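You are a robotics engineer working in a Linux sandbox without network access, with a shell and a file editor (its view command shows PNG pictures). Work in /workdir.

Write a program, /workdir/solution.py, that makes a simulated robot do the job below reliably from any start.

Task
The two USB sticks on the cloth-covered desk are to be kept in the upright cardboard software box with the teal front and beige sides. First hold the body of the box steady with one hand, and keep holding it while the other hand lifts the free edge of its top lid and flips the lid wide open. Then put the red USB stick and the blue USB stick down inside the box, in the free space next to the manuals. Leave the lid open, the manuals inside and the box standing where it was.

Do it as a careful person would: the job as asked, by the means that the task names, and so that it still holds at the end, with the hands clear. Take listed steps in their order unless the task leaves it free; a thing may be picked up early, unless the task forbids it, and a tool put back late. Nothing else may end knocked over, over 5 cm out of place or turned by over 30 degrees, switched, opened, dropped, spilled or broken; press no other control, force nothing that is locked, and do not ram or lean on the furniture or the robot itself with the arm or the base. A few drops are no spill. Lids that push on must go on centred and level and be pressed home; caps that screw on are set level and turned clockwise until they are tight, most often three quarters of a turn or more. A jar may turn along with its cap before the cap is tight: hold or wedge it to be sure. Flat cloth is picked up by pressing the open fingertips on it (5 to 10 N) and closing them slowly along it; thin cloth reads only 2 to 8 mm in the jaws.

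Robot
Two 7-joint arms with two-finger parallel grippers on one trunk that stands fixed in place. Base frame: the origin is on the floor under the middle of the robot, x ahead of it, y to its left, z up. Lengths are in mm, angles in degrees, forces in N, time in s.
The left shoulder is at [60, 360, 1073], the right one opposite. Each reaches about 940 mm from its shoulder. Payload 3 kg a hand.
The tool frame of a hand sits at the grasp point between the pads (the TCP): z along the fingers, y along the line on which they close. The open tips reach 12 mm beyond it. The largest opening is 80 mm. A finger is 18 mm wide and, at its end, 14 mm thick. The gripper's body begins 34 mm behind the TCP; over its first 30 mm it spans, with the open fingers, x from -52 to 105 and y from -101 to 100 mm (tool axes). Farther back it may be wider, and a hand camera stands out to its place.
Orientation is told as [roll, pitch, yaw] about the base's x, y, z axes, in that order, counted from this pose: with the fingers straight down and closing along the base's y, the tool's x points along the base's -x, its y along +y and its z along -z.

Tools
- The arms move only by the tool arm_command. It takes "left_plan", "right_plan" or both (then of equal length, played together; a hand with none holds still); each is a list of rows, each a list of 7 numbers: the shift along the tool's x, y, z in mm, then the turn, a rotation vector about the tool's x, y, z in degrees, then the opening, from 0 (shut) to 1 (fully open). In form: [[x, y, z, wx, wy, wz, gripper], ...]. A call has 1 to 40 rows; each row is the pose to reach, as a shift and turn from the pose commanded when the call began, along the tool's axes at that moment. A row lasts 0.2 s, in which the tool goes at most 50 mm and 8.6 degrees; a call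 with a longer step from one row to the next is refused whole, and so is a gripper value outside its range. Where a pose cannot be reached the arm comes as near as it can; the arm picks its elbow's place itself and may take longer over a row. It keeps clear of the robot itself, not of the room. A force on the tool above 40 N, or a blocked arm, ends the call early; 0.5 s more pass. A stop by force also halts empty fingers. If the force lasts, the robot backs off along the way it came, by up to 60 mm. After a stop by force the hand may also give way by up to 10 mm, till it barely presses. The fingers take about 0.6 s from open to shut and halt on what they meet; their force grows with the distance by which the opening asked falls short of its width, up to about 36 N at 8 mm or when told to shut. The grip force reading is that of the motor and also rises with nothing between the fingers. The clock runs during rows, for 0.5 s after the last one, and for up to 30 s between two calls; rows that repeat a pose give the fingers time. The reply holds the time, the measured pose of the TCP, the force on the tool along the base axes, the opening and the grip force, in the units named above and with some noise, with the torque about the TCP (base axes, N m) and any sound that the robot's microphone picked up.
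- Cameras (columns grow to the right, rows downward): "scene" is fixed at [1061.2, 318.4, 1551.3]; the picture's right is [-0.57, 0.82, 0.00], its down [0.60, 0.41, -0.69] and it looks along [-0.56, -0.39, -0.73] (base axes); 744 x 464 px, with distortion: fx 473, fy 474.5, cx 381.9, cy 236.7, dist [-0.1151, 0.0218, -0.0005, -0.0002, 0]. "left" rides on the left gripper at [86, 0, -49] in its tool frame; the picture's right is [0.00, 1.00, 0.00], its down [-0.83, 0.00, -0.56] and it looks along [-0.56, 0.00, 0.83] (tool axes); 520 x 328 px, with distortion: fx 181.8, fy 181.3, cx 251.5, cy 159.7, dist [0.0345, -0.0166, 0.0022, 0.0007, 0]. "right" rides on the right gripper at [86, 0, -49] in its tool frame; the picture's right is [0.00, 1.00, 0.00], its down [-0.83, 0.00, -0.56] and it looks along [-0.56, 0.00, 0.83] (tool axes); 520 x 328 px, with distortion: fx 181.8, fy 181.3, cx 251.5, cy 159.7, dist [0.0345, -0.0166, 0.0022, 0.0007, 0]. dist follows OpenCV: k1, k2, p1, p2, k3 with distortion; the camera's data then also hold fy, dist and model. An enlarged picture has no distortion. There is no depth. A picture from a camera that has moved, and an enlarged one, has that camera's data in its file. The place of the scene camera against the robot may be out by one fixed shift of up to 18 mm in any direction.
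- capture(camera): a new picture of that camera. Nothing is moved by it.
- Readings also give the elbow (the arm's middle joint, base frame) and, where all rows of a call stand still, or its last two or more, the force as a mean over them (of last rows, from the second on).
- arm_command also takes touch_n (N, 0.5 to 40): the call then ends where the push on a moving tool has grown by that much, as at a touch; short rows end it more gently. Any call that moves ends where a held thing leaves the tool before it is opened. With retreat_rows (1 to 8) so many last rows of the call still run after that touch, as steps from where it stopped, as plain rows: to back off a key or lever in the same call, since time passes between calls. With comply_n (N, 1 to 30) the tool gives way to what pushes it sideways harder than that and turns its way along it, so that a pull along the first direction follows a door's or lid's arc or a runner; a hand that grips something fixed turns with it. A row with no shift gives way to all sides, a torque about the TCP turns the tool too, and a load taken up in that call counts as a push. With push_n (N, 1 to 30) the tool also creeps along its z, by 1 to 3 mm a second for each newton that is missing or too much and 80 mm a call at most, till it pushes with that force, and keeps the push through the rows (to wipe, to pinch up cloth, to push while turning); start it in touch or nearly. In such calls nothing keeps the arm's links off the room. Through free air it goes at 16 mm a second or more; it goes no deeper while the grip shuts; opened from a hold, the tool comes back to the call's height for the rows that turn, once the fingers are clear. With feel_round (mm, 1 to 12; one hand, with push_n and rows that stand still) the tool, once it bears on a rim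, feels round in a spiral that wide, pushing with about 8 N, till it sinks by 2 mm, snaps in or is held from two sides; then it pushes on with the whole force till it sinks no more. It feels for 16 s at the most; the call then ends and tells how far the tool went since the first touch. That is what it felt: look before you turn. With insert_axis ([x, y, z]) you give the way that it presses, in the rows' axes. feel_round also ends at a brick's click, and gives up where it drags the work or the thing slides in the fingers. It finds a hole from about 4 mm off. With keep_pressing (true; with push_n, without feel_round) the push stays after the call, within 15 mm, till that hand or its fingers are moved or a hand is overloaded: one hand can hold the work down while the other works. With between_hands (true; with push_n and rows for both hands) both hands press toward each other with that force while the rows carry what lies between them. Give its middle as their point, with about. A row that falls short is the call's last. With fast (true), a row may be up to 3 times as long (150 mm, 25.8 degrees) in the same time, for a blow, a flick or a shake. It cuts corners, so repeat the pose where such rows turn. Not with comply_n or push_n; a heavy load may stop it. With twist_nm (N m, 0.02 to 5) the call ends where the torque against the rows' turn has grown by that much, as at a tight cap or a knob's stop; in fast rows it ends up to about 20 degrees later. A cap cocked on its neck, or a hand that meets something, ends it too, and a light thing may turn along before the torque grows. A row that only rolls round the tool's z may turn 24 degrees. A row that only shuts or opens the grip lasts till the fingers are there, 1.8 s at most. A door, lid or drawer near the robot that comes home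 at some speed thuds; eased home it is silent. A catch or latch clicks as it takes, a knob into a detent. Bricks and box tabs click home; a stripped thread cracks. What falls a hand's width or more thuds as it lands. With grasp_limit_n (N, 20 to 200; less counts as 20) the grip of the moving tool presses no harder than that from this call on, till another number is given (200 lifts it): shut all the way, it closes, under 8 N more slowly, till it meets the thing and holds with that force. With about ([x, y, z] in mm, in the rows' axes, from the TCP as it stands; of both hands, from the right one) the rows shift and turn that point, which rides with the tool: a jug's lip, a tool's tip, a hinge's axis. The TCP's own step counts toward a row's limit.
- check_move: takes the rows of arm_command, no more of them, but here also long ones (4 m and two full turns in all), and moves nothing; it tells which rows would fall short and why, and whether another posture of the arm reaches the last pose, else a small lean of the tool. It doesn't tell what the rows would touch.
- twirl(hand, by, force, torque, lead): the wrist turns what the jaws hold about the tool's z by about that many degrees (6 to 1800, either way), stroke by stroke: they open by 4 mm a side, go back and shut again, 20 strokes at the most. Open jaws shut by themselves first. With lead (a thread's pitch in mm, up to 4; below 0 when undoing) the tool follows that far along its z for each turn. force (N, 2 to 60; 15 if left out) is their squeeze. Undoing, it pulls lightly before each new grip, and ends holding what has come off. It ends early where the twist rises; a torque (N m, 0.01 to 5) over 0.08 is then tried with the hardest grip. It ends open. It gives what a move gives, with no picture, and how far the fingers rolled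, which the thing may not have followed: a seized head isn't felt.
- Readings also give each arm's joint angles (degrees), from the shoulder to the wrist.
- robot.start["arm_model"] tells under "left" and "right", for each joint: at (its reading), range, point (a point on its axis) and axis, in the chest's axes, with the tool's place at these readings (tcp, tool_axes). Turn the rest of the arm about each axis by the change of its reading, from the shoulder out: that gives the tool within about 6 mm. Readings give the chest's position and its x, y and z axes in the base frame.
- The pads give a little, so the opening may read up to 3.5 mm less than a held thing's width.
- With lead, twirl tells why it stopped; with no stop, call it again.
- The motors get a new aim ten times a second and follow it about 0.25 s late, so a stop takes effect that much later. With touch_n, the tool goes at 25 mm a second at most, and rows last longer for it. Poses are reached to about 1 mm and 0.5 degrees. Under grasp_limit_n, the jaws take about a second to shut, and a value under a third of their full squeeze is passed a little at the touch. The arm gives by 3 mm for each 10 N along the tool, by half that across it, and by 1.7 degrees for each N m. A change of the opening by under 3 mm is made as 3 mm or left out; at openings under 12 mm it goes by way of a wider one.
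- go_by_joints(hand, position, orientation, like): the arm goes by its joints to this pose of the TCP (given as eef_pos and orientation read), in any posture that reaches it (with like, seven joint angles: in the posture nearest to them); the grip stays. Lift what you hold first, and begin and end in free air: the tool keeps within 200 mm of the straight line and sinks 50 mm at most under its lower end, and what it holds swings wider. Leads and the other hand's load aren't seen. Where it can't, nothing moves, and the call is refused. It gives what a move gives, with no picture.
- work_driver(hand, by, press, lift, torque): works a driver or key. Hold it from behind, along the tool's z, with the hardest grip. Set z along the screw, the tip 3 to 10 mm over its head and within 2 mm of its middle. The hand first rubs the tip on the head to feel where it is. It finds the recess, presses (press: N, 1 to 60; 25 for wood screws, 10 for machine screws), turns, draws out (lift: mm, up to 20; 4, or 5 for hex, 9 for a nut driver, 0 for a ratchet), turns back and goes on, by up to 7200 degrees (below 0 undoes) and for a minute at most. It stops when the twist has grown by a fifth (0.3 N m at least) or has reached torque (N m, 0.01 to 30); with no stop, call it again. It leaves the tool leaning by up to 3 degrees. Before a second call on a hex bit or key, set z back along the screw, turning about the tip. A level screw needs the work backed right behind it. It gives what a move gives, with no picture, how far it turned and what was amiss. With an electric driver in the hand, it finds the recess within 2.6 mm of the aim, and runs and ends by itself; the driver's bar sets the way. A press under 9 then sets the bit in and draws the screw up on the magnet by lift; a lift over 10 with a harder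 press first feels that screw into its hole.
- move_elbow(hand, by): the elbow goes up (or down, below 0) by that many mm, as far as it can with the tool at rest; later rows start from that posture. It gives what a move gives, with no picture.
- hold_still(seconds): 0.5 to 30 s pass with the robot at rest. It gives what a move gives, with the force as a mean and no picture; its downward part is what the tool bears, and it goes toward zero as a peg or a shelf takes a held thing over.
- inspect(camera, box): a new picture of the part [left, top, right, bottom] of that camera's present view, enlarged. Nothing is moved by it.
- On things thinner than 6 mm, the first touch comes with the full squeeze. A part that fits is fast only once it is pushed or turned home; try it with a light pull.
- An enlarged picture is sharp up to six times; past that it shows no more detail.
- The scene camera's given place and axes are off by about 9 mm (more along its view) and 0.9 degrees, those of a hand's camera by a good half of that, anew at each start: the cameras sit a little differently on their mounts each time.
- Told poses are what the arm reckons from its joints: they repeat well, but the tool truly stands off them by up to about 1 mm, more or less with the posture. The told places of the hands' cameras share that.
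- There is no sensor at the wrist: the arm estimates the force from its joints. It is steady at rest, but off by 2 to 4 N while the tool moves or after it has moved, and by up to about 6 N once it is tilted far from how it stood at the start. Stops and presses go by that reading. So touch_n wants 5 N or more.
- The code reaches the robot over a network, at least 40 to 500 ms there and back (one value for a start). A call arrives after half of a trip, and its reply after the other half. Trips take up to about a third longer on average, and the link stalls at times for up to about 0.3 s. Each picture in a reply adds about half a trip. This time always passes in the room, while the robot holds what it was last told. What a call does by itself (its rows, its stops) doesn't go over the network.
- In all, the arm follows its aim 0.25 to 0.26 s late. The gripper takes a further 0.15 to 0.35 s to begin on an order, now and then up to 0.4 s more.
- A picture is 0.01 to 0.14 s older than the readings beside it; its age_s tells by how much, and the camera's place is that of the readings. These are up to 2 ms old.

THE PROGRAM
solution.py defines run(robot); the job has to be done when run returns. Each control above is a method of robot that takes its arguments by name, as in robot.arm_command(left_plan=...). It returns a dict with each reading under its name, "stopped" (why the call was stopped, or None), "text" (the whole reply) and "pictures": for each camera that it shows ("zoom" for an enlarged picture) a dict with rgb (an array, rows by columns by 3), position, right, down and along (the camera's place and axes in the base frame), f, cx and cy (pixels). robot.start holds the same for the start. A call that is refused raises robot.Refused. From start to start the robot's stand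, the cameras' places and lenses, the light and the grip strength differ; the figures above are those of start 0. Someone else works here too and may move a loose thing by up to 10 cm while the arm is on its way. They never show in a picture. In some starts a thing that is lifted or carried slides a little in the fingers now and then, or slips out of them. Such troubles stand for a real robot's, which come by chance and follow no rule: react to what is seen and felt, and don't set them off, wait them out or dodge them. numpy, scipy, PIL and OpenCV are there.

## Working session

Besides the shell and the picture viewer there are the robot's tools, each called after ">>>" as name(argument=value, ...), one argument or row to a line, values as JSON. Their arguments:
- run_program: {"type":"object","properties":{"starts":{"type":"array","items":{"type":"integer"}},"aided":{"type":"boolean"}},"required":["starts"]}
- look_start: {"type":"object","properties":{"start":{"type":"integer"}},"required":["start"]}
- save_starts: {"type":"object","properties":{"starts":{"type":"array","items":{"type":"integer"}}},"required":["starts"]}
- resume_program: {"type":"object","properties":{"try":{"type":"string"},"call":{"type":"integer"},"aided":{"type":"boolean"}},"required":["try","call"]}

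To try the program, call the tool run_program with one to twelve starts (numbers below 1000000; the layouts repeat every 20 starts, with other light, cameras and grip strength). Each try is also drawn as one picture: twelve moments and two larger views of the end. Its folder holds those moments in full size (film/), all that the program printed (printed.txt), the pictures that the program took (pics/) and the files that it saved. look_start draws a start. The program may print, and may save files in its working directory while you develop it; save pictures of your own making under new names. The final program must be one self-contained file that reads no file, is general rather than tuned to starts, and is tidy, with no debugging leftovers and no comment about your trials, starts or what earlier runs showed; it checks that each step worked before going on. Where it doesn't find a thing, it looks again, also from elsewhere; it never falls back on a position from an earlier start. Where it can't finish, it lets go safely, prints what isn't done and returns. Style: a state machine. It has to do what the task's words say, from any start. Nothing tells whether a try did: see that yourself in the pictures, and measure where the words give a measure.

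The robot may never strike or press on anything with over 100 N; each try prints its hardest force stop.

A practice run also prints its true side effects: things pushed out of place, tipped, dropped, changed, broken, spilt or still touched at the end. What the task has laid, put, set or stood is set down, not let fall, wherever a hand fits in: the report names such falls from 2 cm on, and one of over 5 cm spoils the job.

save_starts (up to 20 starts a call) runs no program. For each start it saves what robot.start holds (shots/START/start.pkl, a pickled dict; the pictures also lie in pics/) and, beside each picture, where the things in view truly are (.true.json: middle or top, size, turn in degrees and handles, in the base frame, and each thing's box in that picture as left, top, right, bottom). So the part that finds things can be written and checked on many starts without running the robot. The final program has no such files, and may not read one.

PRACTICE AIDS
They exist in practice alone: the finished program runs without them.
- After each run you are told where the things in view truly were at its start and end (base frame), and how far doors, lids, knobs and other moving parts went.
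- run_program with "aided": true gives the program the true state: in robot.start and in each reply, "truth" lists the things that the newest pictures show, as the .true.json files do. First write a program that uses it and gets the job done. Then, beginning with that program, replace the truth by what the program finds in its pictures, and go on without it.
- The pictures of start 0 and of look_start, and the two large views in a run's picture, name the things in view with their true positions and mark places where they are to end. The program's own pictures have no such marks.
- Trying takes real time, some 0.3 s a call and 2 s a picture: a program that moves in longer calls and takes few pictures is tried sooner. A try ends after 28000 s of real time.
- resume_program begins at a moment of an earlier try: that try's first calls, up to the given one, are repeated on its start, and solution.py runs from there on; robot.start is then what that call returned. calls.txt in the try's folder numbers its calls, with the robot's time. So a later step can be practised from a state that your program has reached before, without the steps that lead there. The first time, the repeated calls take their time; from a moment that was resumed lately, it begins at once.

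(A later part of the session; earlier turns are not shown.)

```bash
cd /workdir; wc -l dev/p?.py; cat dev/mk.sh; cat dev/p0.py dev/p1.py
```

```text
   61 dev/p0.py
  173 dev/p1.py
  169 dev/p2.py
   87 dev/p3.py
   76 dev/p4.py
  184 dev/p5.py
  128 dev/p6.py
  419 dev/p7.py
 1297 total
#!/bin/bash
cd /workdir/dev; cat p0.py p1.py p2.py p3.py p4.py p5.py p6.py p7.py > final.py; cat final.py "$@" > ../solution.py; python -m pyflakes final.py 2>/dev/null; python -c "import ast;ast.parse(open('../solution.py').read())"; wc -l final.py
"""Hold the software box, flip its lid open and put the two USB sticks into the gap beside the manuals.

Lengths are in mm and angles in degrees. A pose is a point and a matrix whose columns are the axes.
"""
from collections import Counter
from contextlib import suppress
from copy import copy
from dataclasses import dataclass
from itertools import product

import cv2
import numpy as np
from scipy import ndimage
from scipy.optimize import least_squares
from scipy.spatial import KDTree
from scipy.spatial.transform import Rotation

X, Y, Z = np.eye(3)
DOWN = np.diag([-1.0, 1.0, -1.0])        # fingers down, camera on the robot's side
FLIPPED = np.diag([1.0, -1.0, -1.0])     # fingers down, camera on the far side


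# ---------------------------------------------------------------- geometry

def turn(axis, degrees):
    return Rotation.from_rotvec(np.multiply(axis, degrees), degrees=True).as_matrix()


def unit(v):
    return v / np.maximum(np.linalg.norm(v, axis=-1, keepdims=True), 1e-9)


def grid(*values):
    """Every combination of the given values, one to a row."""
    return np.stack(np.meshgrid(*values, indexing="ij"), -1).reshape(-1, len(values)).astype(float)


def matrix_of(orientation):
    return Rotation.from_euler("xyz", orientation, degrees=True).as_matrix() @ DOWN


def orientation_of(axes):
    m = axes @ DOWN.T
    yaw = np.degrees(np.arctan2(m[1, 0], m[0, 0]))
    m = turn(Z, -yaw) @ m
    return np.array([np.degrees(np.arctan2(-m[1, 2], m[1, 1])), np.degrees(np.arctan2(-m[2, 0], m[0, 0])), yaw])


def placed(poses, points):
    """Points of a thing that stands at the poses (x, y, z, yaw): an array of poses by points by 3."""
    poses = np.atleast_2d(poses)
    c, s = np.cos(np.radians(poses[:, 3:4])), np.sin(np.radians(poses[:, 3:4]))
    x, y, z = np.reshape(points, (-1, 3)).T
    return np.stack([c * x - s * y, s * x + c * y, z + 0 * c], -1) + poses[:, None, :3]


def outline(*corners):
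    """The segments that join the corners one after the other."""
    return np.array(list(zip(corners, corners[1:])), float)


# ---------------------------------------------------------------- pictures

class View:
    """A picture together with the camera that took it; eye replaces the camera's told place."""

    def __init__(self, picture, eye=None):
        self.rgb = np.asarray(picture["rgb"], np.float32)
        self.soft = cv2.GaussianBlur(self.rgb, (0, 0), 0.7)
        self.log = np.log(self.soft + 10)
        self.size = np.array(self.rgb.shape[1::-1])
        self.eye = np.array(picture["position"] if eye is None else eye, float)
        self.axes = np.column_stack([picture["right"], picture["down"], picture["along"]]).astype(float)
        self.focal = np.array([picture["f"], picture.get("fy", picture["f"])], float)
        self.centre = np.array([picture["cx"], picture["cy"]], float)
        self.dist = np.array(picture.get("dist", np.zeros(5)), float)

    def project(self, points):
        """Pixels of the points; those far out of the field of view land outside the picture."""
        local = (np.asarray(points) - self.eye) @ self.axes
        flat = local[..., :2] / np.maximum(local[..., 2:], 1e-3)
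        x, y = flat[..., 0], flat[..., 1]
        k1, k2, p1, p2, k3 = self.dist
        r2 = np.minimum(x * x + y * y, np.sum((0.6 * self.size / self.focal) ** 2))
        gain = 1 + r2 * (k1 + r2 * (k2 + r2 * k3))
        x, y = np.clip(x, -3, 3), np.clip(y, -3, 3)
        bent = np.stack([x * gain + 2 * p1 * x * y + p2 * (r2 + 2 * x * x),
                         y * gain + 2 * p2 * x * y + p1 * (r2 + 2 * y * y)], -1)
        return np.where(local[..., 2:] > 1, bent * self.focal + self.centre, -1e4)

    def ray(self, pixels):
        pixels = np.asarray(pixels, float)
        bent = (pixels.reshape(-1, 1, 2) - self.centre) / self.focal
        flat = cv2.undistortPoints(bent, np.eye(3), self.dist).reshape(pixels.shape)
        return unit(flat @ self.axes[:, :2].T + self.axes[:, 2])

    def at_height(self, pixels, height):
        rays = self.ray(pixels)
        return self.eye + rays * (height - self.eye[2]) / np.minimum(rays[..., 2:], -1e-3)

    def scale_at(self, point):
        """Pixels to a millimetre."""
        return self.focal[0] / np.linalg.norm(point - self.eye)

    def shows(self, pixels, border=1):
        return np.all((pixels >= border) & (pixels <= self.size - 1 - border), -1)

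    def match(self, colour):
        """How well each pixel has the named colour, from 0 to 1."""
        return COLOURS[colour](self.log[..., 0] - self.log[..., 1], self.log[..., 1] - self.log[..., 2])


def ramp(value, low, high):
    return np.clip((value - low) / (high - low), 0, 1)


# Colours by the logarithms of red over green and of green over blue, which shade leaves alone.
COLOURS = {
    "teal": lambda rg, gb: ramp(rg, -0.12, -0.3) * ramp(abs(gb + 0.03), 0.33, 0.2),
    "beige": lambda rg, gb: ramp(gb, 0.12, 0.22) * ramp(abs(rg - 0.15), 0.3, 0.2),
    "red": lambda rg, gb: ramp(rg - np.maximum(gb, 0), 0.3, 0.7),
    "blue": lambda rg, gb: ramp(gb, -0.1, -0.35) * ramp(rg, 0.0, -0.2),
}


def sample(image, pixels):
    """The image at the pixels, zero outside it."""
    flat = np.asarray(pixels, np.float32).reshape(-1, 2)
    padded = np.resize(flat, (-(-len(flat) // 1024), 1024, 2))
    values = cv2.remap(np.asarray(image, np.float32), padded, None, cv2.INTER_LINEAR)
    return values.reshape(-1, *image.shape[2:])[:len(flat)].reshape(pixels.shape[:-1] + image.shape[2:])


def blobs(mask, least):
    """Pixels of the connected patches of a mask, the largest first."""
    count, labels, stats, _ = cv2.connectedComponentsWithStats(mask.astype(np.uint8))
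    order = sorted(range(1, count), key=lambda i: -stats[i, cv2.CC_STAT_AREA])
    return [np.argwhere(labels == i)[:, ::-1].astype(float) for i in order[:20] if stats[i, cv2.CC_STAT_AREA] >= least]


def climb(score, start, spread, rounds=10, count=300):
    """Searches round start for the best score, which takes one guess to a row."""
    random = np.random.default_rng(0)
    best, mean, shape = np.array(start, float), np.array(start, float), np.diag(np.square(spread, dtype=float))
    for _ in range(rounds):
        guesses = np.vstack([best, random.multivariate_normal(mean, shape, count)])
        scores = score(guesses)
        elite = guesses[np.argsort(-scores)[:count // 10]]
        best, mean, shape = elite[0], elite.mean(0), 0.3 * shape + np.cov(elite.T)
    return best, scores.max()


def find_edges(view, segments, reach):
    """Cuts the segments into pieces and seeks the strongest edge beside each.

    Gives for each piece its segment, its place on that, the pixel of the edge, its normal and its strength.
    """
    lengths = np.linalg.norm(np.diff(view.project(segments), axis=1)[:, 0], axis=1)
    counts = np.clip(np.round(lengths / 16), 1, 8).astype(int)
    index = np.repeat(np.arange(len(segments)), counts)
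    part = np.concatenate([(np.arange(n) + 0.5) / n for n in counts])
    along = part[:, None] + np.linspace(-0.35, 0.35, 7) / counts[index, None]
    pixels = view.project(segments[index, :1] + along[..., None] * np.diff(segments, axis=1)[index])
    normal = unit(pixels[:, -1] - pixels[:, 0])[:, ::-1] * [1, -1]
    offsets = np.arange(-reach - 1.5, reach + 1.6, 0.5)
    across = pixels[:, None] + offsets[:, None, None] * normal[:, None, None]
    profile = sample(view.soft, across).mean(2)
    profile = profile / (profile.mean((1, 2), keepdims=True) + 10)
    slope = np.linalg.norm(profile[:, 4:] - profile[:, :-4], axis=-1)
    offsets = offsets[2:-2]
    peaks = (slope[:, 1:-1] >= slope[:, :-2]) & (slope[:, 1:-1] > slope[:, 2:])
    merit = peaks * np.minimum(slope[:, 1:-1], 0.5) * np.exp(-(offsets[1:-1] / reach) ** 2)
    rows, peak = np.arange(len(index)), merit.argmax(1) + 1
    before, top, after = (slope[rows, peak + step] for step in (-1, 0, 1))
    offset = offsets[peak] + 0.25 * np.clip((after - before) / np.maximum(2 * top - before - after, 1e-6), -1, 1)
    strength = ramp(top, 0.03, 0.15) * (merit.max(1) > 0)
    keep = view.shows(across).all((1, 2)) & (lengths[index] > 3)
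    return [v[keep] for v in (index, part, pixels[:, 3] + offset[:, None] * normal, normal, strength)]


def fit_edges(views, model, start, spread, reaches):
    """Fits the segments model(values, view) to the edges in the views.

    spread tells how far the values may lie from start. Gives the values and the share of the edges that fits.
    """
    values = start = np.array(start, float)

    def gaps(guess):
        out = []
        for view, (index, part, pixel, normal, _) in zip(views, found):
            a, b = model(guess, view, values)[index].swapaxes(0, 1)
            out.append(np.sum((view.project(a + part[:, None] * (b - a)) - pixel) * normal, 1))
        return np.concatenate(out)

    for reach in reaches:
        found = [find_edges(view, model(values, view, values), reach) for view in views]
        weight = np.concatenate([f[-1] for f in found])
        if len(weight) < 4:
            return values, 0.0
        fit = least_squares(lambda v: np.r_[gaps(v) * weight, (v - start) / spread * 0.3], values,
                            loss="cauchy", f_scale=reach / 4, x_scale=spread, max_nfev=20).x
        share = np.mean((np.abs(gaps(fit)) < 0.6 * reach) * weight)
        values = fit
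    return values, share


# The border between a finger's dark pad and its light body, in tool axes from the pad's face.
PAD_BORDER = outline((7.9, 9.6, 10.9), (8.3, 9.4, -4.9), (8.7, 8.1, -5.2), (-8.9, 8.2, -5.0))


def camera_place(view, tcp, axes, opening):
    """Where a hand's camera truly sits, in tool axes, by where it sees its own fingers; and how well they fit."""
    brightness = view.log.mean(-1)
    along = np.linspace(0.1, 0.9, 6)[:, None]
    border = PAD_BORDER + Y * opening / 2
    top, back = (a + along * (b - a) for a, b in border[[0, 2]])
    points = np.array([top + 1.2 * Y, top + 3 * Y, top - 1.2 * Y, top - 5 * Y, back + 1.2 * Y, back - 1.2 * Y])

    def contrast(shifts):
        total = 0
        for side in (1, -1):
            seen = sample(brightness, view.project(tcp + (points * [1, side, 1] - shifts[:, None, None]) @ axes.T))
            light, dark = seen[:, :2].reshape(len(seen), -1), seen[:, 2:4].reshape(len(seen), -1)
            total += np.minimum(light.min(1) - dark.max(1), 0.7) - light.std(1) - dark.std(1)
            total += np.minimum(seen[:, 4] - seen[:, 5], 0.4).mean(1)
        return total

    shifts = grid(*[np.arange(-18, 18.1, 1.5)] * 3)
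    rough, _ = climb(contrast, shifts[contrast(shifts).argmax()], [1.5] * 3, rounds=5)
    both = np.concatenate([border, border * [1, -1, 1]])
    shift, share = fit_edges([view], lambda v, *_: tcp + (both - v) @ axes.T, rough, np.full(3, 3.0), (3, 2, 2))
    return (view.eye - tcp) @ axes + shift, share
```

```bash
cd /workdir; cat dev/p3.py dev/p4.py
```

```text
# ---------------------------------------------------------------- the sticks
# Only the coloured body is sought: the origin in its middle, x along it, y across its broad face.

STICK = np.array([20.7, 9.2, 5.0])       # half sizes of the body
PLUG = 12.0                              # the metal plug stands out this far at one end
ROUNDING = 2.0
PINCH = np.array([0.0, 0.0, 7.0])        # where the pads press on it, in tool axes
HUES = {"red": (1, -1, 0), "blue": (-1, 0, 1)}


def stick_outline(centre, axes, view, about_centre, about_axes):
    """The outline of the rounded body; which edges form it is settled at the pose "about"."""
    core = STICK - ROUNDING
    eye = (view.eye - about_centre) @ about_axes
    edges = []
    for (a, b, c), i, j in product(((0, 1, 2), (1, 2, 0), (2, 0, 1)), (-1, 1), (-1, 1)):
        if (i * eye[b] > core[b]) != (j * eye[c] > core[c]):
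            edge = np.array([-core, core])
            edge[:, b], edge[:, c] = i * core[b], j * core[c]
            if a == 1 and j * eye[c] > core[c]:
                edge[:, b] = 0           # the plug may hide the far half of this end
            outward = unit(np.cross(edge[1] - edge[0], eye - edge[0]))
            edges.append(edge + ROUNDING * outward * np.sign(outward @ edge[0]))
    return centre + np.array(edges) @ axes.T


def silhouette(view, colour, point):
    """The view reduced to the stick's hue, without the print that a stick at that point would show."""
    brush = np.ones((2 * int(1.6 * view.scale_at(point)) + 1,) * 2)
    pure, bright = (cv2.morphologyEx(image @ np.float32(HUES[colour]), cv2.MORPH_CLOSE, brush) for image in (view.log, view.soft))
    plain = copy(view)
    plain.soft = 100 + np.dstack([60 * np.clip(pure, -0.2, 0.8), 1.5 * bright])
    return plain


def lying(pose, on_edge):
    return pose[:3], turn(Z, pose[3]) @ turn(X, 90 * on_edge)


def stick_likeness(views, colour, on_edge):
    """A score of how much the views look like the stick lying at given poses."""
    length, width, height = STICK[[0, 2, 1]] if on_edge else STICK
    inside = grid(np.linspace(3 - length, length - 3, 7), [2.5 - width, 0, width - 2.5], [height - 1.5])
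    beside = grid(np.linspace(-length, length, 5), [-width - 5.5, width + 5.5], [0])
    beyond = grid([-length - 5.5, length + 5.5], [-4, 4], [0])
    maps = [view.match(colour) for view in views]

    def score(poses):
        total = np.zeros(len(poses))
        for view, seen in zip(views, maps):
            on, side, end = (sample(seen, view.project(placed(poses, p))) for p in (inside, beside, beyond))
            ends = np.minimum(on[:, :6].mean(1), on[:, -6:].mean(1))
            shown = view.shows(view.project(poses[:, :3]))
            total += np.maximum((on.mean(1) + ends) / 2 - side.mean(1) - end.mean(1), -0.1) - 0.1 * shown
        return total

    return score


def search_stick(views, colour, heights):
    """Poses at which the stick may lie, as (score, pose, on edge), the likeliest first."""
    scores = [stick_likeness(views, colour, on_edge) for on_edge in (False, True)]
    found = []
    for view in views:
        mask = cv2.morphologyEx((view.match(colour) > 0.4).astype(np.uint8), cv2.MORPH_CLOSE, np.ones((3, 3)))
        for blob in blobs(mask, 12):
            middle = blob.mean(0)
            flat = view.at_height(blob, heights.mean())[:, :2]
            long = np.linalg.eigh(np.cov(flat.T))[1][:, 1]
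            centres = np.array([view.at_height(middle, h) for h in heights])
            guesses = np.c_[centres, np.full(len(heights), np.degrees(np.arctan2(long[1], long[0])))]
            for on_edge, score in enumerate(scores):
                values = score(guesses)
                if values.max() > 0.1:
                    pose, value = climb(score, guesses[values.argmax()], [2, 2, 3, 6], rounds=4, count=100)
                    found.append((value, pose, bool(on_edge)))
    return sorted(found, key=lambda f: -f[0])


def measure_stick(views, colour, guess, on_edge, spread=(5, 5, 8, 10)):
    """The pose of the lying stick from its outline, and the share of the outline that fits."""
    def model(pose, view, about):
        return stick_outline(*lying(pose, on_edge), view, *lying(about, on_edge))
    reaches = np.maximum(np.array([7, 4, 2, 1.3]) * views[0].scale_at(guess[:3]), 2)
    return fit_edges([silhouette(view, colour, guess[:3]) for view in views], model, guess, np.array(spread), reaches)


def measure_held(view, colour, hand_pose, last):
    """How the stick sits in the fingers, as its centre and axes in tool axes; None if it is not seen there."""
    point, axes = hand_pose
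    centre, body = last

    def held(values):
        pivot = turn(Y, values[3])
        return pivot @ (centre + values[:3] - PINCH) + PINCH, pivot @ body

    def model(values, view, about):
        (now, now_axes), (then, then_axes) = held(values), held(about)
        return stick_outline(point + axes @ now, axes @ now_axes, view, point + axes @ then, axes @ then_axes)

    def fit(start):
        return fit_edges([plain], model, start, np.array([4, 2, 4, 8]), (24, 14, 7, 4, 3))

    plain = silhouette(view, colour, point)
    best = fit(np.zeros(4))
    if best[1] < 0.65:
        starts = product((0, -7, 7), (0, -12, 12, -25, 25, -40, 40))
        best = max((fit([*slide * body[:, 0], pivot]) for slide, pivot in starts), key=lambda found: found[1])
    return held(best[0]) if best[1] > 0.5 else None


# ---------------------------------------------------------------- obstacles

def raised_points(views, rows, ground):
    """Points of whatever stands on the ground, by how details shift between views; only the upper rows are used."""
    levels = ground + np.r_[20 - ground, -500, -300, -200, -140, -100, -70, -40, -20, -10, np.arange(-4, 64, 4), np.arange(64, 140, 8)]
    details = [view.soft / (cv2.GaussianBlur(view.soft, (0, 0), 6).mean(-1, keepdims=True) + 25) for view in views]
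    details = [detail - cv2.GaussianBlur(detail, (0, 0), 3) for detail in details]
    pixels = grid(np.arange(rows), np.arange(60, views[0].size[0] - 60))[:, ::-1].reshape(rows, -1, 2)
    clouds = []
    for view, detail in zip(views, details):
        rays, own = view.ray(pixels), sample(detail, pixels)
        fall = rays / np.minimum(rays[..., 2:], -0.1)
        costs = np.zeros((len(levels), *pixels.shape[:2]))
        for cost, level in zip(costs, levels):
            for other, image in zip(views, details):
                if other is not view:
                    seen = other.project(view.eye + fall * (level - view.eye[2]))
                    cost += cv2.GaussianBlur(np.abs(sample(image, seen) - own).mean(-1), (0, 0), 1.5) / (len(views) - 1)
                    cost += 9 * ~(other.shows(seen, 3) & (seen[..., 1] < rows))
        least, height = costs.min(0), levels[costs.argmin(0)]
        flat = costs[levels <= ground + 4].min(0)
        rival = np.where(np.abs(levels[:, None, None] - height) > 16, costs, 9).min(0)
        texture = cv2.GaussianBlur(np.abs(own).mean(-1), (0, 0), 1)
        sure = (least < 0.6 * np.minimum(np.minimum(flat, rival), texture)) & (flat - least > 0.008)
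        sure &= (costs[levels == ground][0] < 4) & (height >= ground + 12) & (height < levels[-1])
        slope = np.hypot(*np.linalg.norm(np.gradient(sample(view.soft, pixels), axis=(0, 1)), axis=-1))
        sure &= slope > 0.6 * cv2.dilate(slope, np.ones((9, 9)))
        clouds.append((view.eye + fall * (height[..., None] - view.eye[2]))[sure])
    confirmed = [cloud[KDTree(np.vstack(clouds[:i] + clouds[i + 1:])).query(cloud)[0] < 5] for i, cloud in enumerate(clouds)]
    return np.unique(np.round(np.vstack(confirmed) / 3), axis=0) * 3


def hand_parts(opening):
    """The hand as cuboids in tool axes, each by two opposite corners."""
    finger = np.array([[(-9.5, 0, -5), (9.5, 14, 12)], [(-10.5, 0, -13), (10.5, 20, -5)], [(-10.5, 0, -34), (10.5, 26, -13)]])
    body = [[(-21, -102, -110), (21, 102, -34)], [(-30, -50, -110), (30, 50, -55)], [(-53, -18, -82), (-21, 18, -42)],
            [(21, -8, -98), (90, 8, -62)], [(74, -18, -84), (112, 18, -46)], [(-60, -102, -240), (60, 102, -108)]]
    finger = finger + Y * opening / 2
    return np.concatenate([finger, finger * [1, -1, 1], body])


def headroom(obstacles, pose, opening, margin):
    """How far the hand can sink from the pose until it comes within the margin of an obstacle; below 0 if it is too low."""
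    point, axes = pose
    parts = hand_parts(opening)
    up = np.where(np.abs(axes[2]) < 1e-6, 1e-6, axes[2])
    middle = (parts.mean(1)[:, None] - (obstacles - point) @ axes) / up
    half = (np.ptp(parts, axis=1)[:, None] / 2 + margin) / np.abs(up)
    enter, leave = (middle - half).max(-1), (middle + half).min(-1)
    return enter[enter < leave].min(initial=1000)
```

```bash
cd /workdir; cat dev/p5.py dev/p6.py
```

```text
# ---------------------------------------------------------------- the robot

class Trouble(Exception):
    """A step did not go as planned."""


def require(condition, otherwise):
    if not condition:
        raise Trouble(otherwise)


def angle_between(axes, other):
    return np.degrees(Rotation.from_matrix(axes.T @ other).magnitude())


class Arm:
    """The kinematics of one arm."""

    LINK_RADIUS = 72
    SEEDS = [(15, 50, 10, 80, forearm, 40, wrist) for forearm in (-50, 55) for wrist in (-130, -40, 50)] + [(78, 79, -78, 98, 12, 68, 95)]

    def __init__(self, start, side):
        model = start["arm_model"][side]
        chest, origin = np.transpose(start["chest axes"]), np.array(start["chest position"])
        self.rest, (self.low, self.high) = np.array(model["at"]), np.transpose(model["range"])
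        self.pivots, self.hinges = model["point"] @ chest.T + origin, unit(model["axis"] @ chest.T)
        self.tcp, self.tool = chest @ model["tcp"] + origin, chest @ np.transpose(model["tool_axes"])

    def forward(self, joints):
        """The tool's pose, and a point and the direction of each joint's axis."""
        steps = Rotation.from_rotvec(self.hinges * (joints - self.rest)[:, None], degrees=True).as_matrix()
        axes, shift, pivots, hinges = np.eye(3), np.zeros(3), [], []
        for pivot, hinge, step in zip(self.pivots, self.hinges, steps):
            pivots.append(axes @ pivot + shift)
            hinges.append(axes @ hinge)
            shift, axes = shift + axes @ (pivot - step @ pivot), axes @ step
        return axes @ self.tcp + shift, axes @ self.tool, np.array(pivots), np.array(hinges)

    def inverse(self, pose, seed, centring=20):
        """Joints near the seed that reach the pose, drawn away from their limits; or None."""
        joints = np.array(seed, float)
        for count in range(70):
            point, axes, pivots, hinges = self.forward(joints)
            error = np.r_[pose[0] - point, 300 * Rotation.from_matrix(pose[1] @ axes.T).as_rotvec()]
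            pull = centring * (count < 35)
            if np.linalg.norm(error) < 0.5 and not pull:
                return joints
            jacobian = np.vstack([np.cross(hinges, point - pivots).T, 300 * hinges.T])
            damped = jacobian.T @ np.linalg.inv(jacobian @ jacobian.T + 25 * np.eye(6))
            outward = ((2 * joints - self.low - self.high) / (self.high - self.low)) ** 5
            step = np.degrees(damped @ error) - pull * (np.eye(7) - damped @ jacobian) @ outward
            joints = np.clip(joints + step * 15 / max(np.abs(step).max(), 15), self.low + 5, self.high - 5)
        return None

    def clears(self, joints, obstacles, ground):
        """Whether forearm and wrist stay off the obstacles and the ground under them."""
        elbow, wrist, flange = self.forward(joints)[2][[3, 4, 6]]
        spine = np.r_[np.linspace(elbow, wrist, 9), [flange]]
        gaps = spine[:, None] - obstacles
        gaps[..., 2] = np.maximum(gaps[..., 2], 0)
        return min(np.linalg.norm(gaps, axis=-1).min(initial=1000), spine[:, 2].min() - ground) > self.LINK_RADIUS

    def posture(self, poses, seeds, obstacles, ground):
        """Joints for the first pose from which the arm can go on through the others; or None."""
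        if any(np.linalg.norm(point - 207 * axes[:, 2] - self.pivots[0]) > 810 for point, axes in poses):
            return None
        for seed in seeds:
            path = [self.inverse(poses[-1], seed)]
            for pose in poses[-2::-1]:
                if path[-1] is not None:
                    path.append(self.inverse(pose, path[-1], centring=0))
            if path[-1] is not None and all(self.clears(joints, obstacles, ground) for joints in path):
                return path[-1]
        return None


class Link:
    """Calls to the robot, and the newest readings."""

    def __init__(self, robot):
        self.robot, self.readings = robot, robot.start

    def call(self, name, **arguments):
        try:
            reply = getattr(self.robot, name)(**arguments)
        except self.robot.Refused as refusal:
            raise Trouble(f"{name} was refused: {refusal}") from refusal
        if "left_eef_pos" in reply:
            self.readings = reply
        return reply

    def capture(self, camera):
        return self.call("capture", camera=camera)["pictures"][camera]


class Hand:
    """One arm with its gripper and its camera."""

    def __init__(self, link, side):
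        self.link, self.side, self.arm = link, side, Arm(link.robot.start, side)
        self.asked_opening = self.opening
        self.camera = None               # a view in tool axes

    point = property(lambda self: np.array(self.link.readings[f"{self.side}_eef_pos"]))
    axes = property(lambda self: matrix_of(self.link.readings[f"{self.side}_orientation"]))
    pose = property(lambda self: (self.point, self.axes))
    opening = property(lambda self: self.link.readings[f"{self.side}_opening"])
    joints = property(lambda self: np.array(self.link.readings[f"{self.side}_joint angles"]))

    def calibrate(self, picture):
        """Settles where the camera sits on the hand; tells whether it saw the fingers well."""
        view = View(picture)
        place, share = camera_place(view, *self.pose, self.opening)
        view.eye = place if share > 0.5 else (view.eye - self.point) @ self.axes
        view.axes = self.axes.T @ view.axes
        self.camera = view
        return share > 0.5

    def look(self, target=None, span=None):
        """A new view: all of it, or a part round the target that is about span wide there."""
        if target is None:
            picture = self.link.capture(self.side)
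        else:
            target, size = (target - self.point) @ self.axes, self.camera.size
            half = size / 2 * np.clip(span * self.camera.scale_at(target) / size[0], 0.17, 1)
            middle = np.clip(self.camera.project(target), half, size - half)
            box = np.round(np.r_[middle - half, middle + half]).astype(int).tolist()
            picture = self.link.call("inspect", camera=self.side, box=box)["pictures"]["zoom"]
        return View(picture, self.point + self.axes @ self.camera.eye)

    def path(self, poses, step, swivel):
        """Poses on the straight way through the given ones, no farther apart than a step and a swivel."""
        path = [self.pose]
        for point, axes in poses:
            start, start_axes = path[-1]
            spin = Rotation.from_matrix(start_axes.T @ axes).as_rotvec(degrees=True)
            count = int(max(np.linalg.norm(point - start) / step, np.linalg.norm(spin) / swivel)) + 1
            path += [(start + (point - start) * k, start_axes @ turn(spin, k)) for k in np.arange(1, count + 1) / count]
        return path[1:]

    def send(self, path, command="arm_command", **options):
        point, axes = self.pose
        rows = [[*(p - point) @ axes, *Rotation.from_matrix(axes.T @ a).as_rotvec(degrees=True), min(self.asked_opening / 80, 1)]
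                for p, a in path]
        return self.link.call(command, **{f"{self.side}_plan": np.array(rows).tolist()}, **options)

    def reaches(self, poses):
        """Whether the arm can go straight through the poses without a change of posture."""
        return "every row is in reach" in self.send(self.path(poses, 400, 30), "check_move")["text"]

    def move(self, *poses, step=40, **options):
        """Goes straight through the poses; gives why it was stopped, or None."""
        path = self.path(poses, step, 7.5)
        for first in range(0, len(path), 40):
            stopped = self.send(path[first:first + 40], **options)["stopped"]
            if stopped:
                return stopped
        return None

    def confirm(self, pose, stopped):
        require(not stopped, stopped)
        there = np.linalg.norm(self.point - pose[0]) < 5 and angle_between(self.axes, pose[1]) < 3
        require(there, f"the {self.side} hand fell short of its aim")

    def go(self, *poses, **options):
        self.confirm(poses[-1], self.move(*poses, **options))

    def rise_to(self, height):
        if self.point[2] < height - 5:
            self.go((np.r_[self.point[:2], height], self.axes), step=25)

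    def swing(self, pose, joints):
        """Goes to the pose by the joints, in the posture nearest to the given one."""
        require(joints is not None, f"the {self.side} hand cannot reach its aim")
        reply = self.link.call("go_by_joints", hand=self.side, position=pose[0].tolist(),
                               orientation=orientation_of(pose[1]).tolist(), like=joints.tolist())
        self.confirm(pose, reply["stopped"])

    def grip(self, opening, **options):
        """Moves only the fingers; gives the reply."""
        self.asked_opening = opening
        return self.send([self.pose] * 8, **options)


# ---------------------------------------------------------------- ways to take a stick and to put it in

def leaning(tilt, heading=0.0):
    """Tool axes with the fingers down and tilted toward the heading, and the camera on that side."""
    return turn(Z, heading) @ turn(Y, -tilt) @ FLIPPED


def raised(pose, height):
    return pose[0] + height * Z, pose[1]


def at_level(pose, level):
    return np.r_[pose[0][:2], level], pose[1]


@dataclass(frozen=True)
class Stick:
    """A stick that lies somewhere."""
    pose: np.ndarray
    on_edge: bool

    @property
    def half_sizes(self):
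        return STICK[[0, 2, 1]] if self.on_edge else STICK

    @property
    def ground(self):
        return self.pose[2] - self.half_sizes[2]

    def covers(self, points):
        return np.all(np.abs(local(self.pose, points)) < self.half_sizes + [PLUG + 6, 6, 12], 1)

    def top_points(self):
        length, width, height = self.half_sizes
        return placed(self.pose, grid(np.linspace(-1, 1, 15) * (length + PLUG), [-width, 0, width], [height]))[0]


def fit_stick(views, colour, guess):
    """The stick near the guess, flat or on edge, whichever fits its outline better; None if neither does."""
    fits = [(*measure_stick(views, colour, guess, on_edge), on_edge) for on_edge in (False, True)]
    pose, share, on_edge = max(fits, key=lambda fit: fit[1])
    return Stick(np.r_[pose[:3], (pose[3] + 90) % 180 - 90], on_edge) if share > 0.7 else None


@dataclass(frozen=True)
class Grasp:
    """A way to take a stick, tilted so that it will point into the gap."""
    side: str
    quarter: int                         # the heading, in quarter turns from the stick's; odd: by its ends
    tilt: float
    skew: float
    roll: float

    @property
    def by_ends(self):
        return self.quarter % 2 == 1

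    def width(self, stick):
        return 2 * STICK[0] + PLUG if self.by_ends else 2 * stick.half_sizes[1]

    def opening(self, stick):
        return 80 if self.by_ends else self.width(stick) + 17

    def heading(self, stick):
        return stick.pose[3] + 90 * self.quarter

    def pose(self, stick):
        """The hand's pose when its fingertips touch the ground beside the stick."""
        axes = turn(Z, self.heading(stick) + self.skew) @ turn(X, self.roll) @ leaning(self.tilt)
        tips = grid([-9, 9], np.array([-1, 1]) * (self.opening(stick) / 2 + 12), [12]) @ axes.T
        behind = (2 if self.by_ends else 10) * np.sign(self.tilt) * turn(Z, self.heading(stick)) @ X
        return np.r_[stick.pose[:2] - behind[:2], stick.ground - tips[:, 2].min()], axes

    def held(self, stick):
        """The stick's centre and axes in tool axes, once the pads have drawn it straight."""
        axes = leaning(self.tilt, self.heading(stick))
        centre, body = lying(stick.pose, stick.on_edge)
        return (centre - self.pose(stick)[0]) @ axes, axes.T @ body


def grasps(stick, nearer_side, failed):
    """All grasps, each with the margin that it must keep from other things; the best first, those like failed ones later."""
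    choices = []
    for side, quarter, tilt, skew, roll, margin in product(
            ("left", "right"), range(4), (28, 35, 20, 42, 48, 12, -20), (0, 8, -8, 16, -16), (0, 10, -10), (10, 6, 3)):
        grasp = Grasp(side, quarter, tilt, skew, roll)
        if not grasp.by_ends or (tilt > 25 and abs(skew) < 10 and not roll):
            cost = (abs(abs(tilt) - 29) / 8 + abs(skew) / 10 + abs(roll) / 4 + 18 / margin + 2 * (tilt < 0) + 3 * grasp.by_ends
                    + 4 * (side != nearer_side) - np.cos(np.radians(grasp.heading(stick))))
            cost += sum(2 + 3 * (other.tilt == tilt) for other in failed if (other.side, other.quarter) == (side, quarter))
            choices.append((cost, grasp, margin))
    return [choice[1:] for choice in sorted(choices, key=lambda choice: choice[0])]


@dataclass(frozen=True)
class Insertion:
    """A way to lower a held stick into the gap, with its broad face along the gap."""
    along: float                         # where along the gap
    face: float
    spin: float
    lean: float

    def pose(self, box, gap, held):
        """The hand's pose when the stick's lower end is level with the rim."""
        centre, body = held
        stick_axes = turn(Z, box[3]) @ turn(X, self.lean) @ turn(Y, self.spin) @ turn(X, self.face)
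        lower_end = -stick_axes @ (STICK * np.round(stick_axes[2]))
        axes = stick_axes @ body.T
        return placed(box, [self.along, gap, 0])[0, 0] - lower_end - axes @ centre, axes


def insertion_depth(obstacles, pose, openings):
    return min(18, *(headroom(obstacles, pose, opening, 3) for opening in openings))


def insertions(box, gap, held, obstacles, openings, along):
    """The insertions that get the stick below the rim, the best first."""
    choices = []
    for values in product((along, -along), (90, -90), (90, -90, 0, 180), (0, 10, -10)):
        insertion = Insertion(*values)
        pose = insertion.pose(box, gap, held)
        depth = insertion_depth(obstacles, pose, openings)
        if depth > -4 and pose[1][2, 2] < 0.1:
            toward_front = pose[1][:, 2] @ turn(Z, box[3]) @ Y
            choices.append((abs(insertion.lean) + 4 * (insertion.along != along) + 3 * toward_front - depth, insertion))
    return [choice[1] for choice in sorted(choices, key=lambda choice: choice[0])]
```

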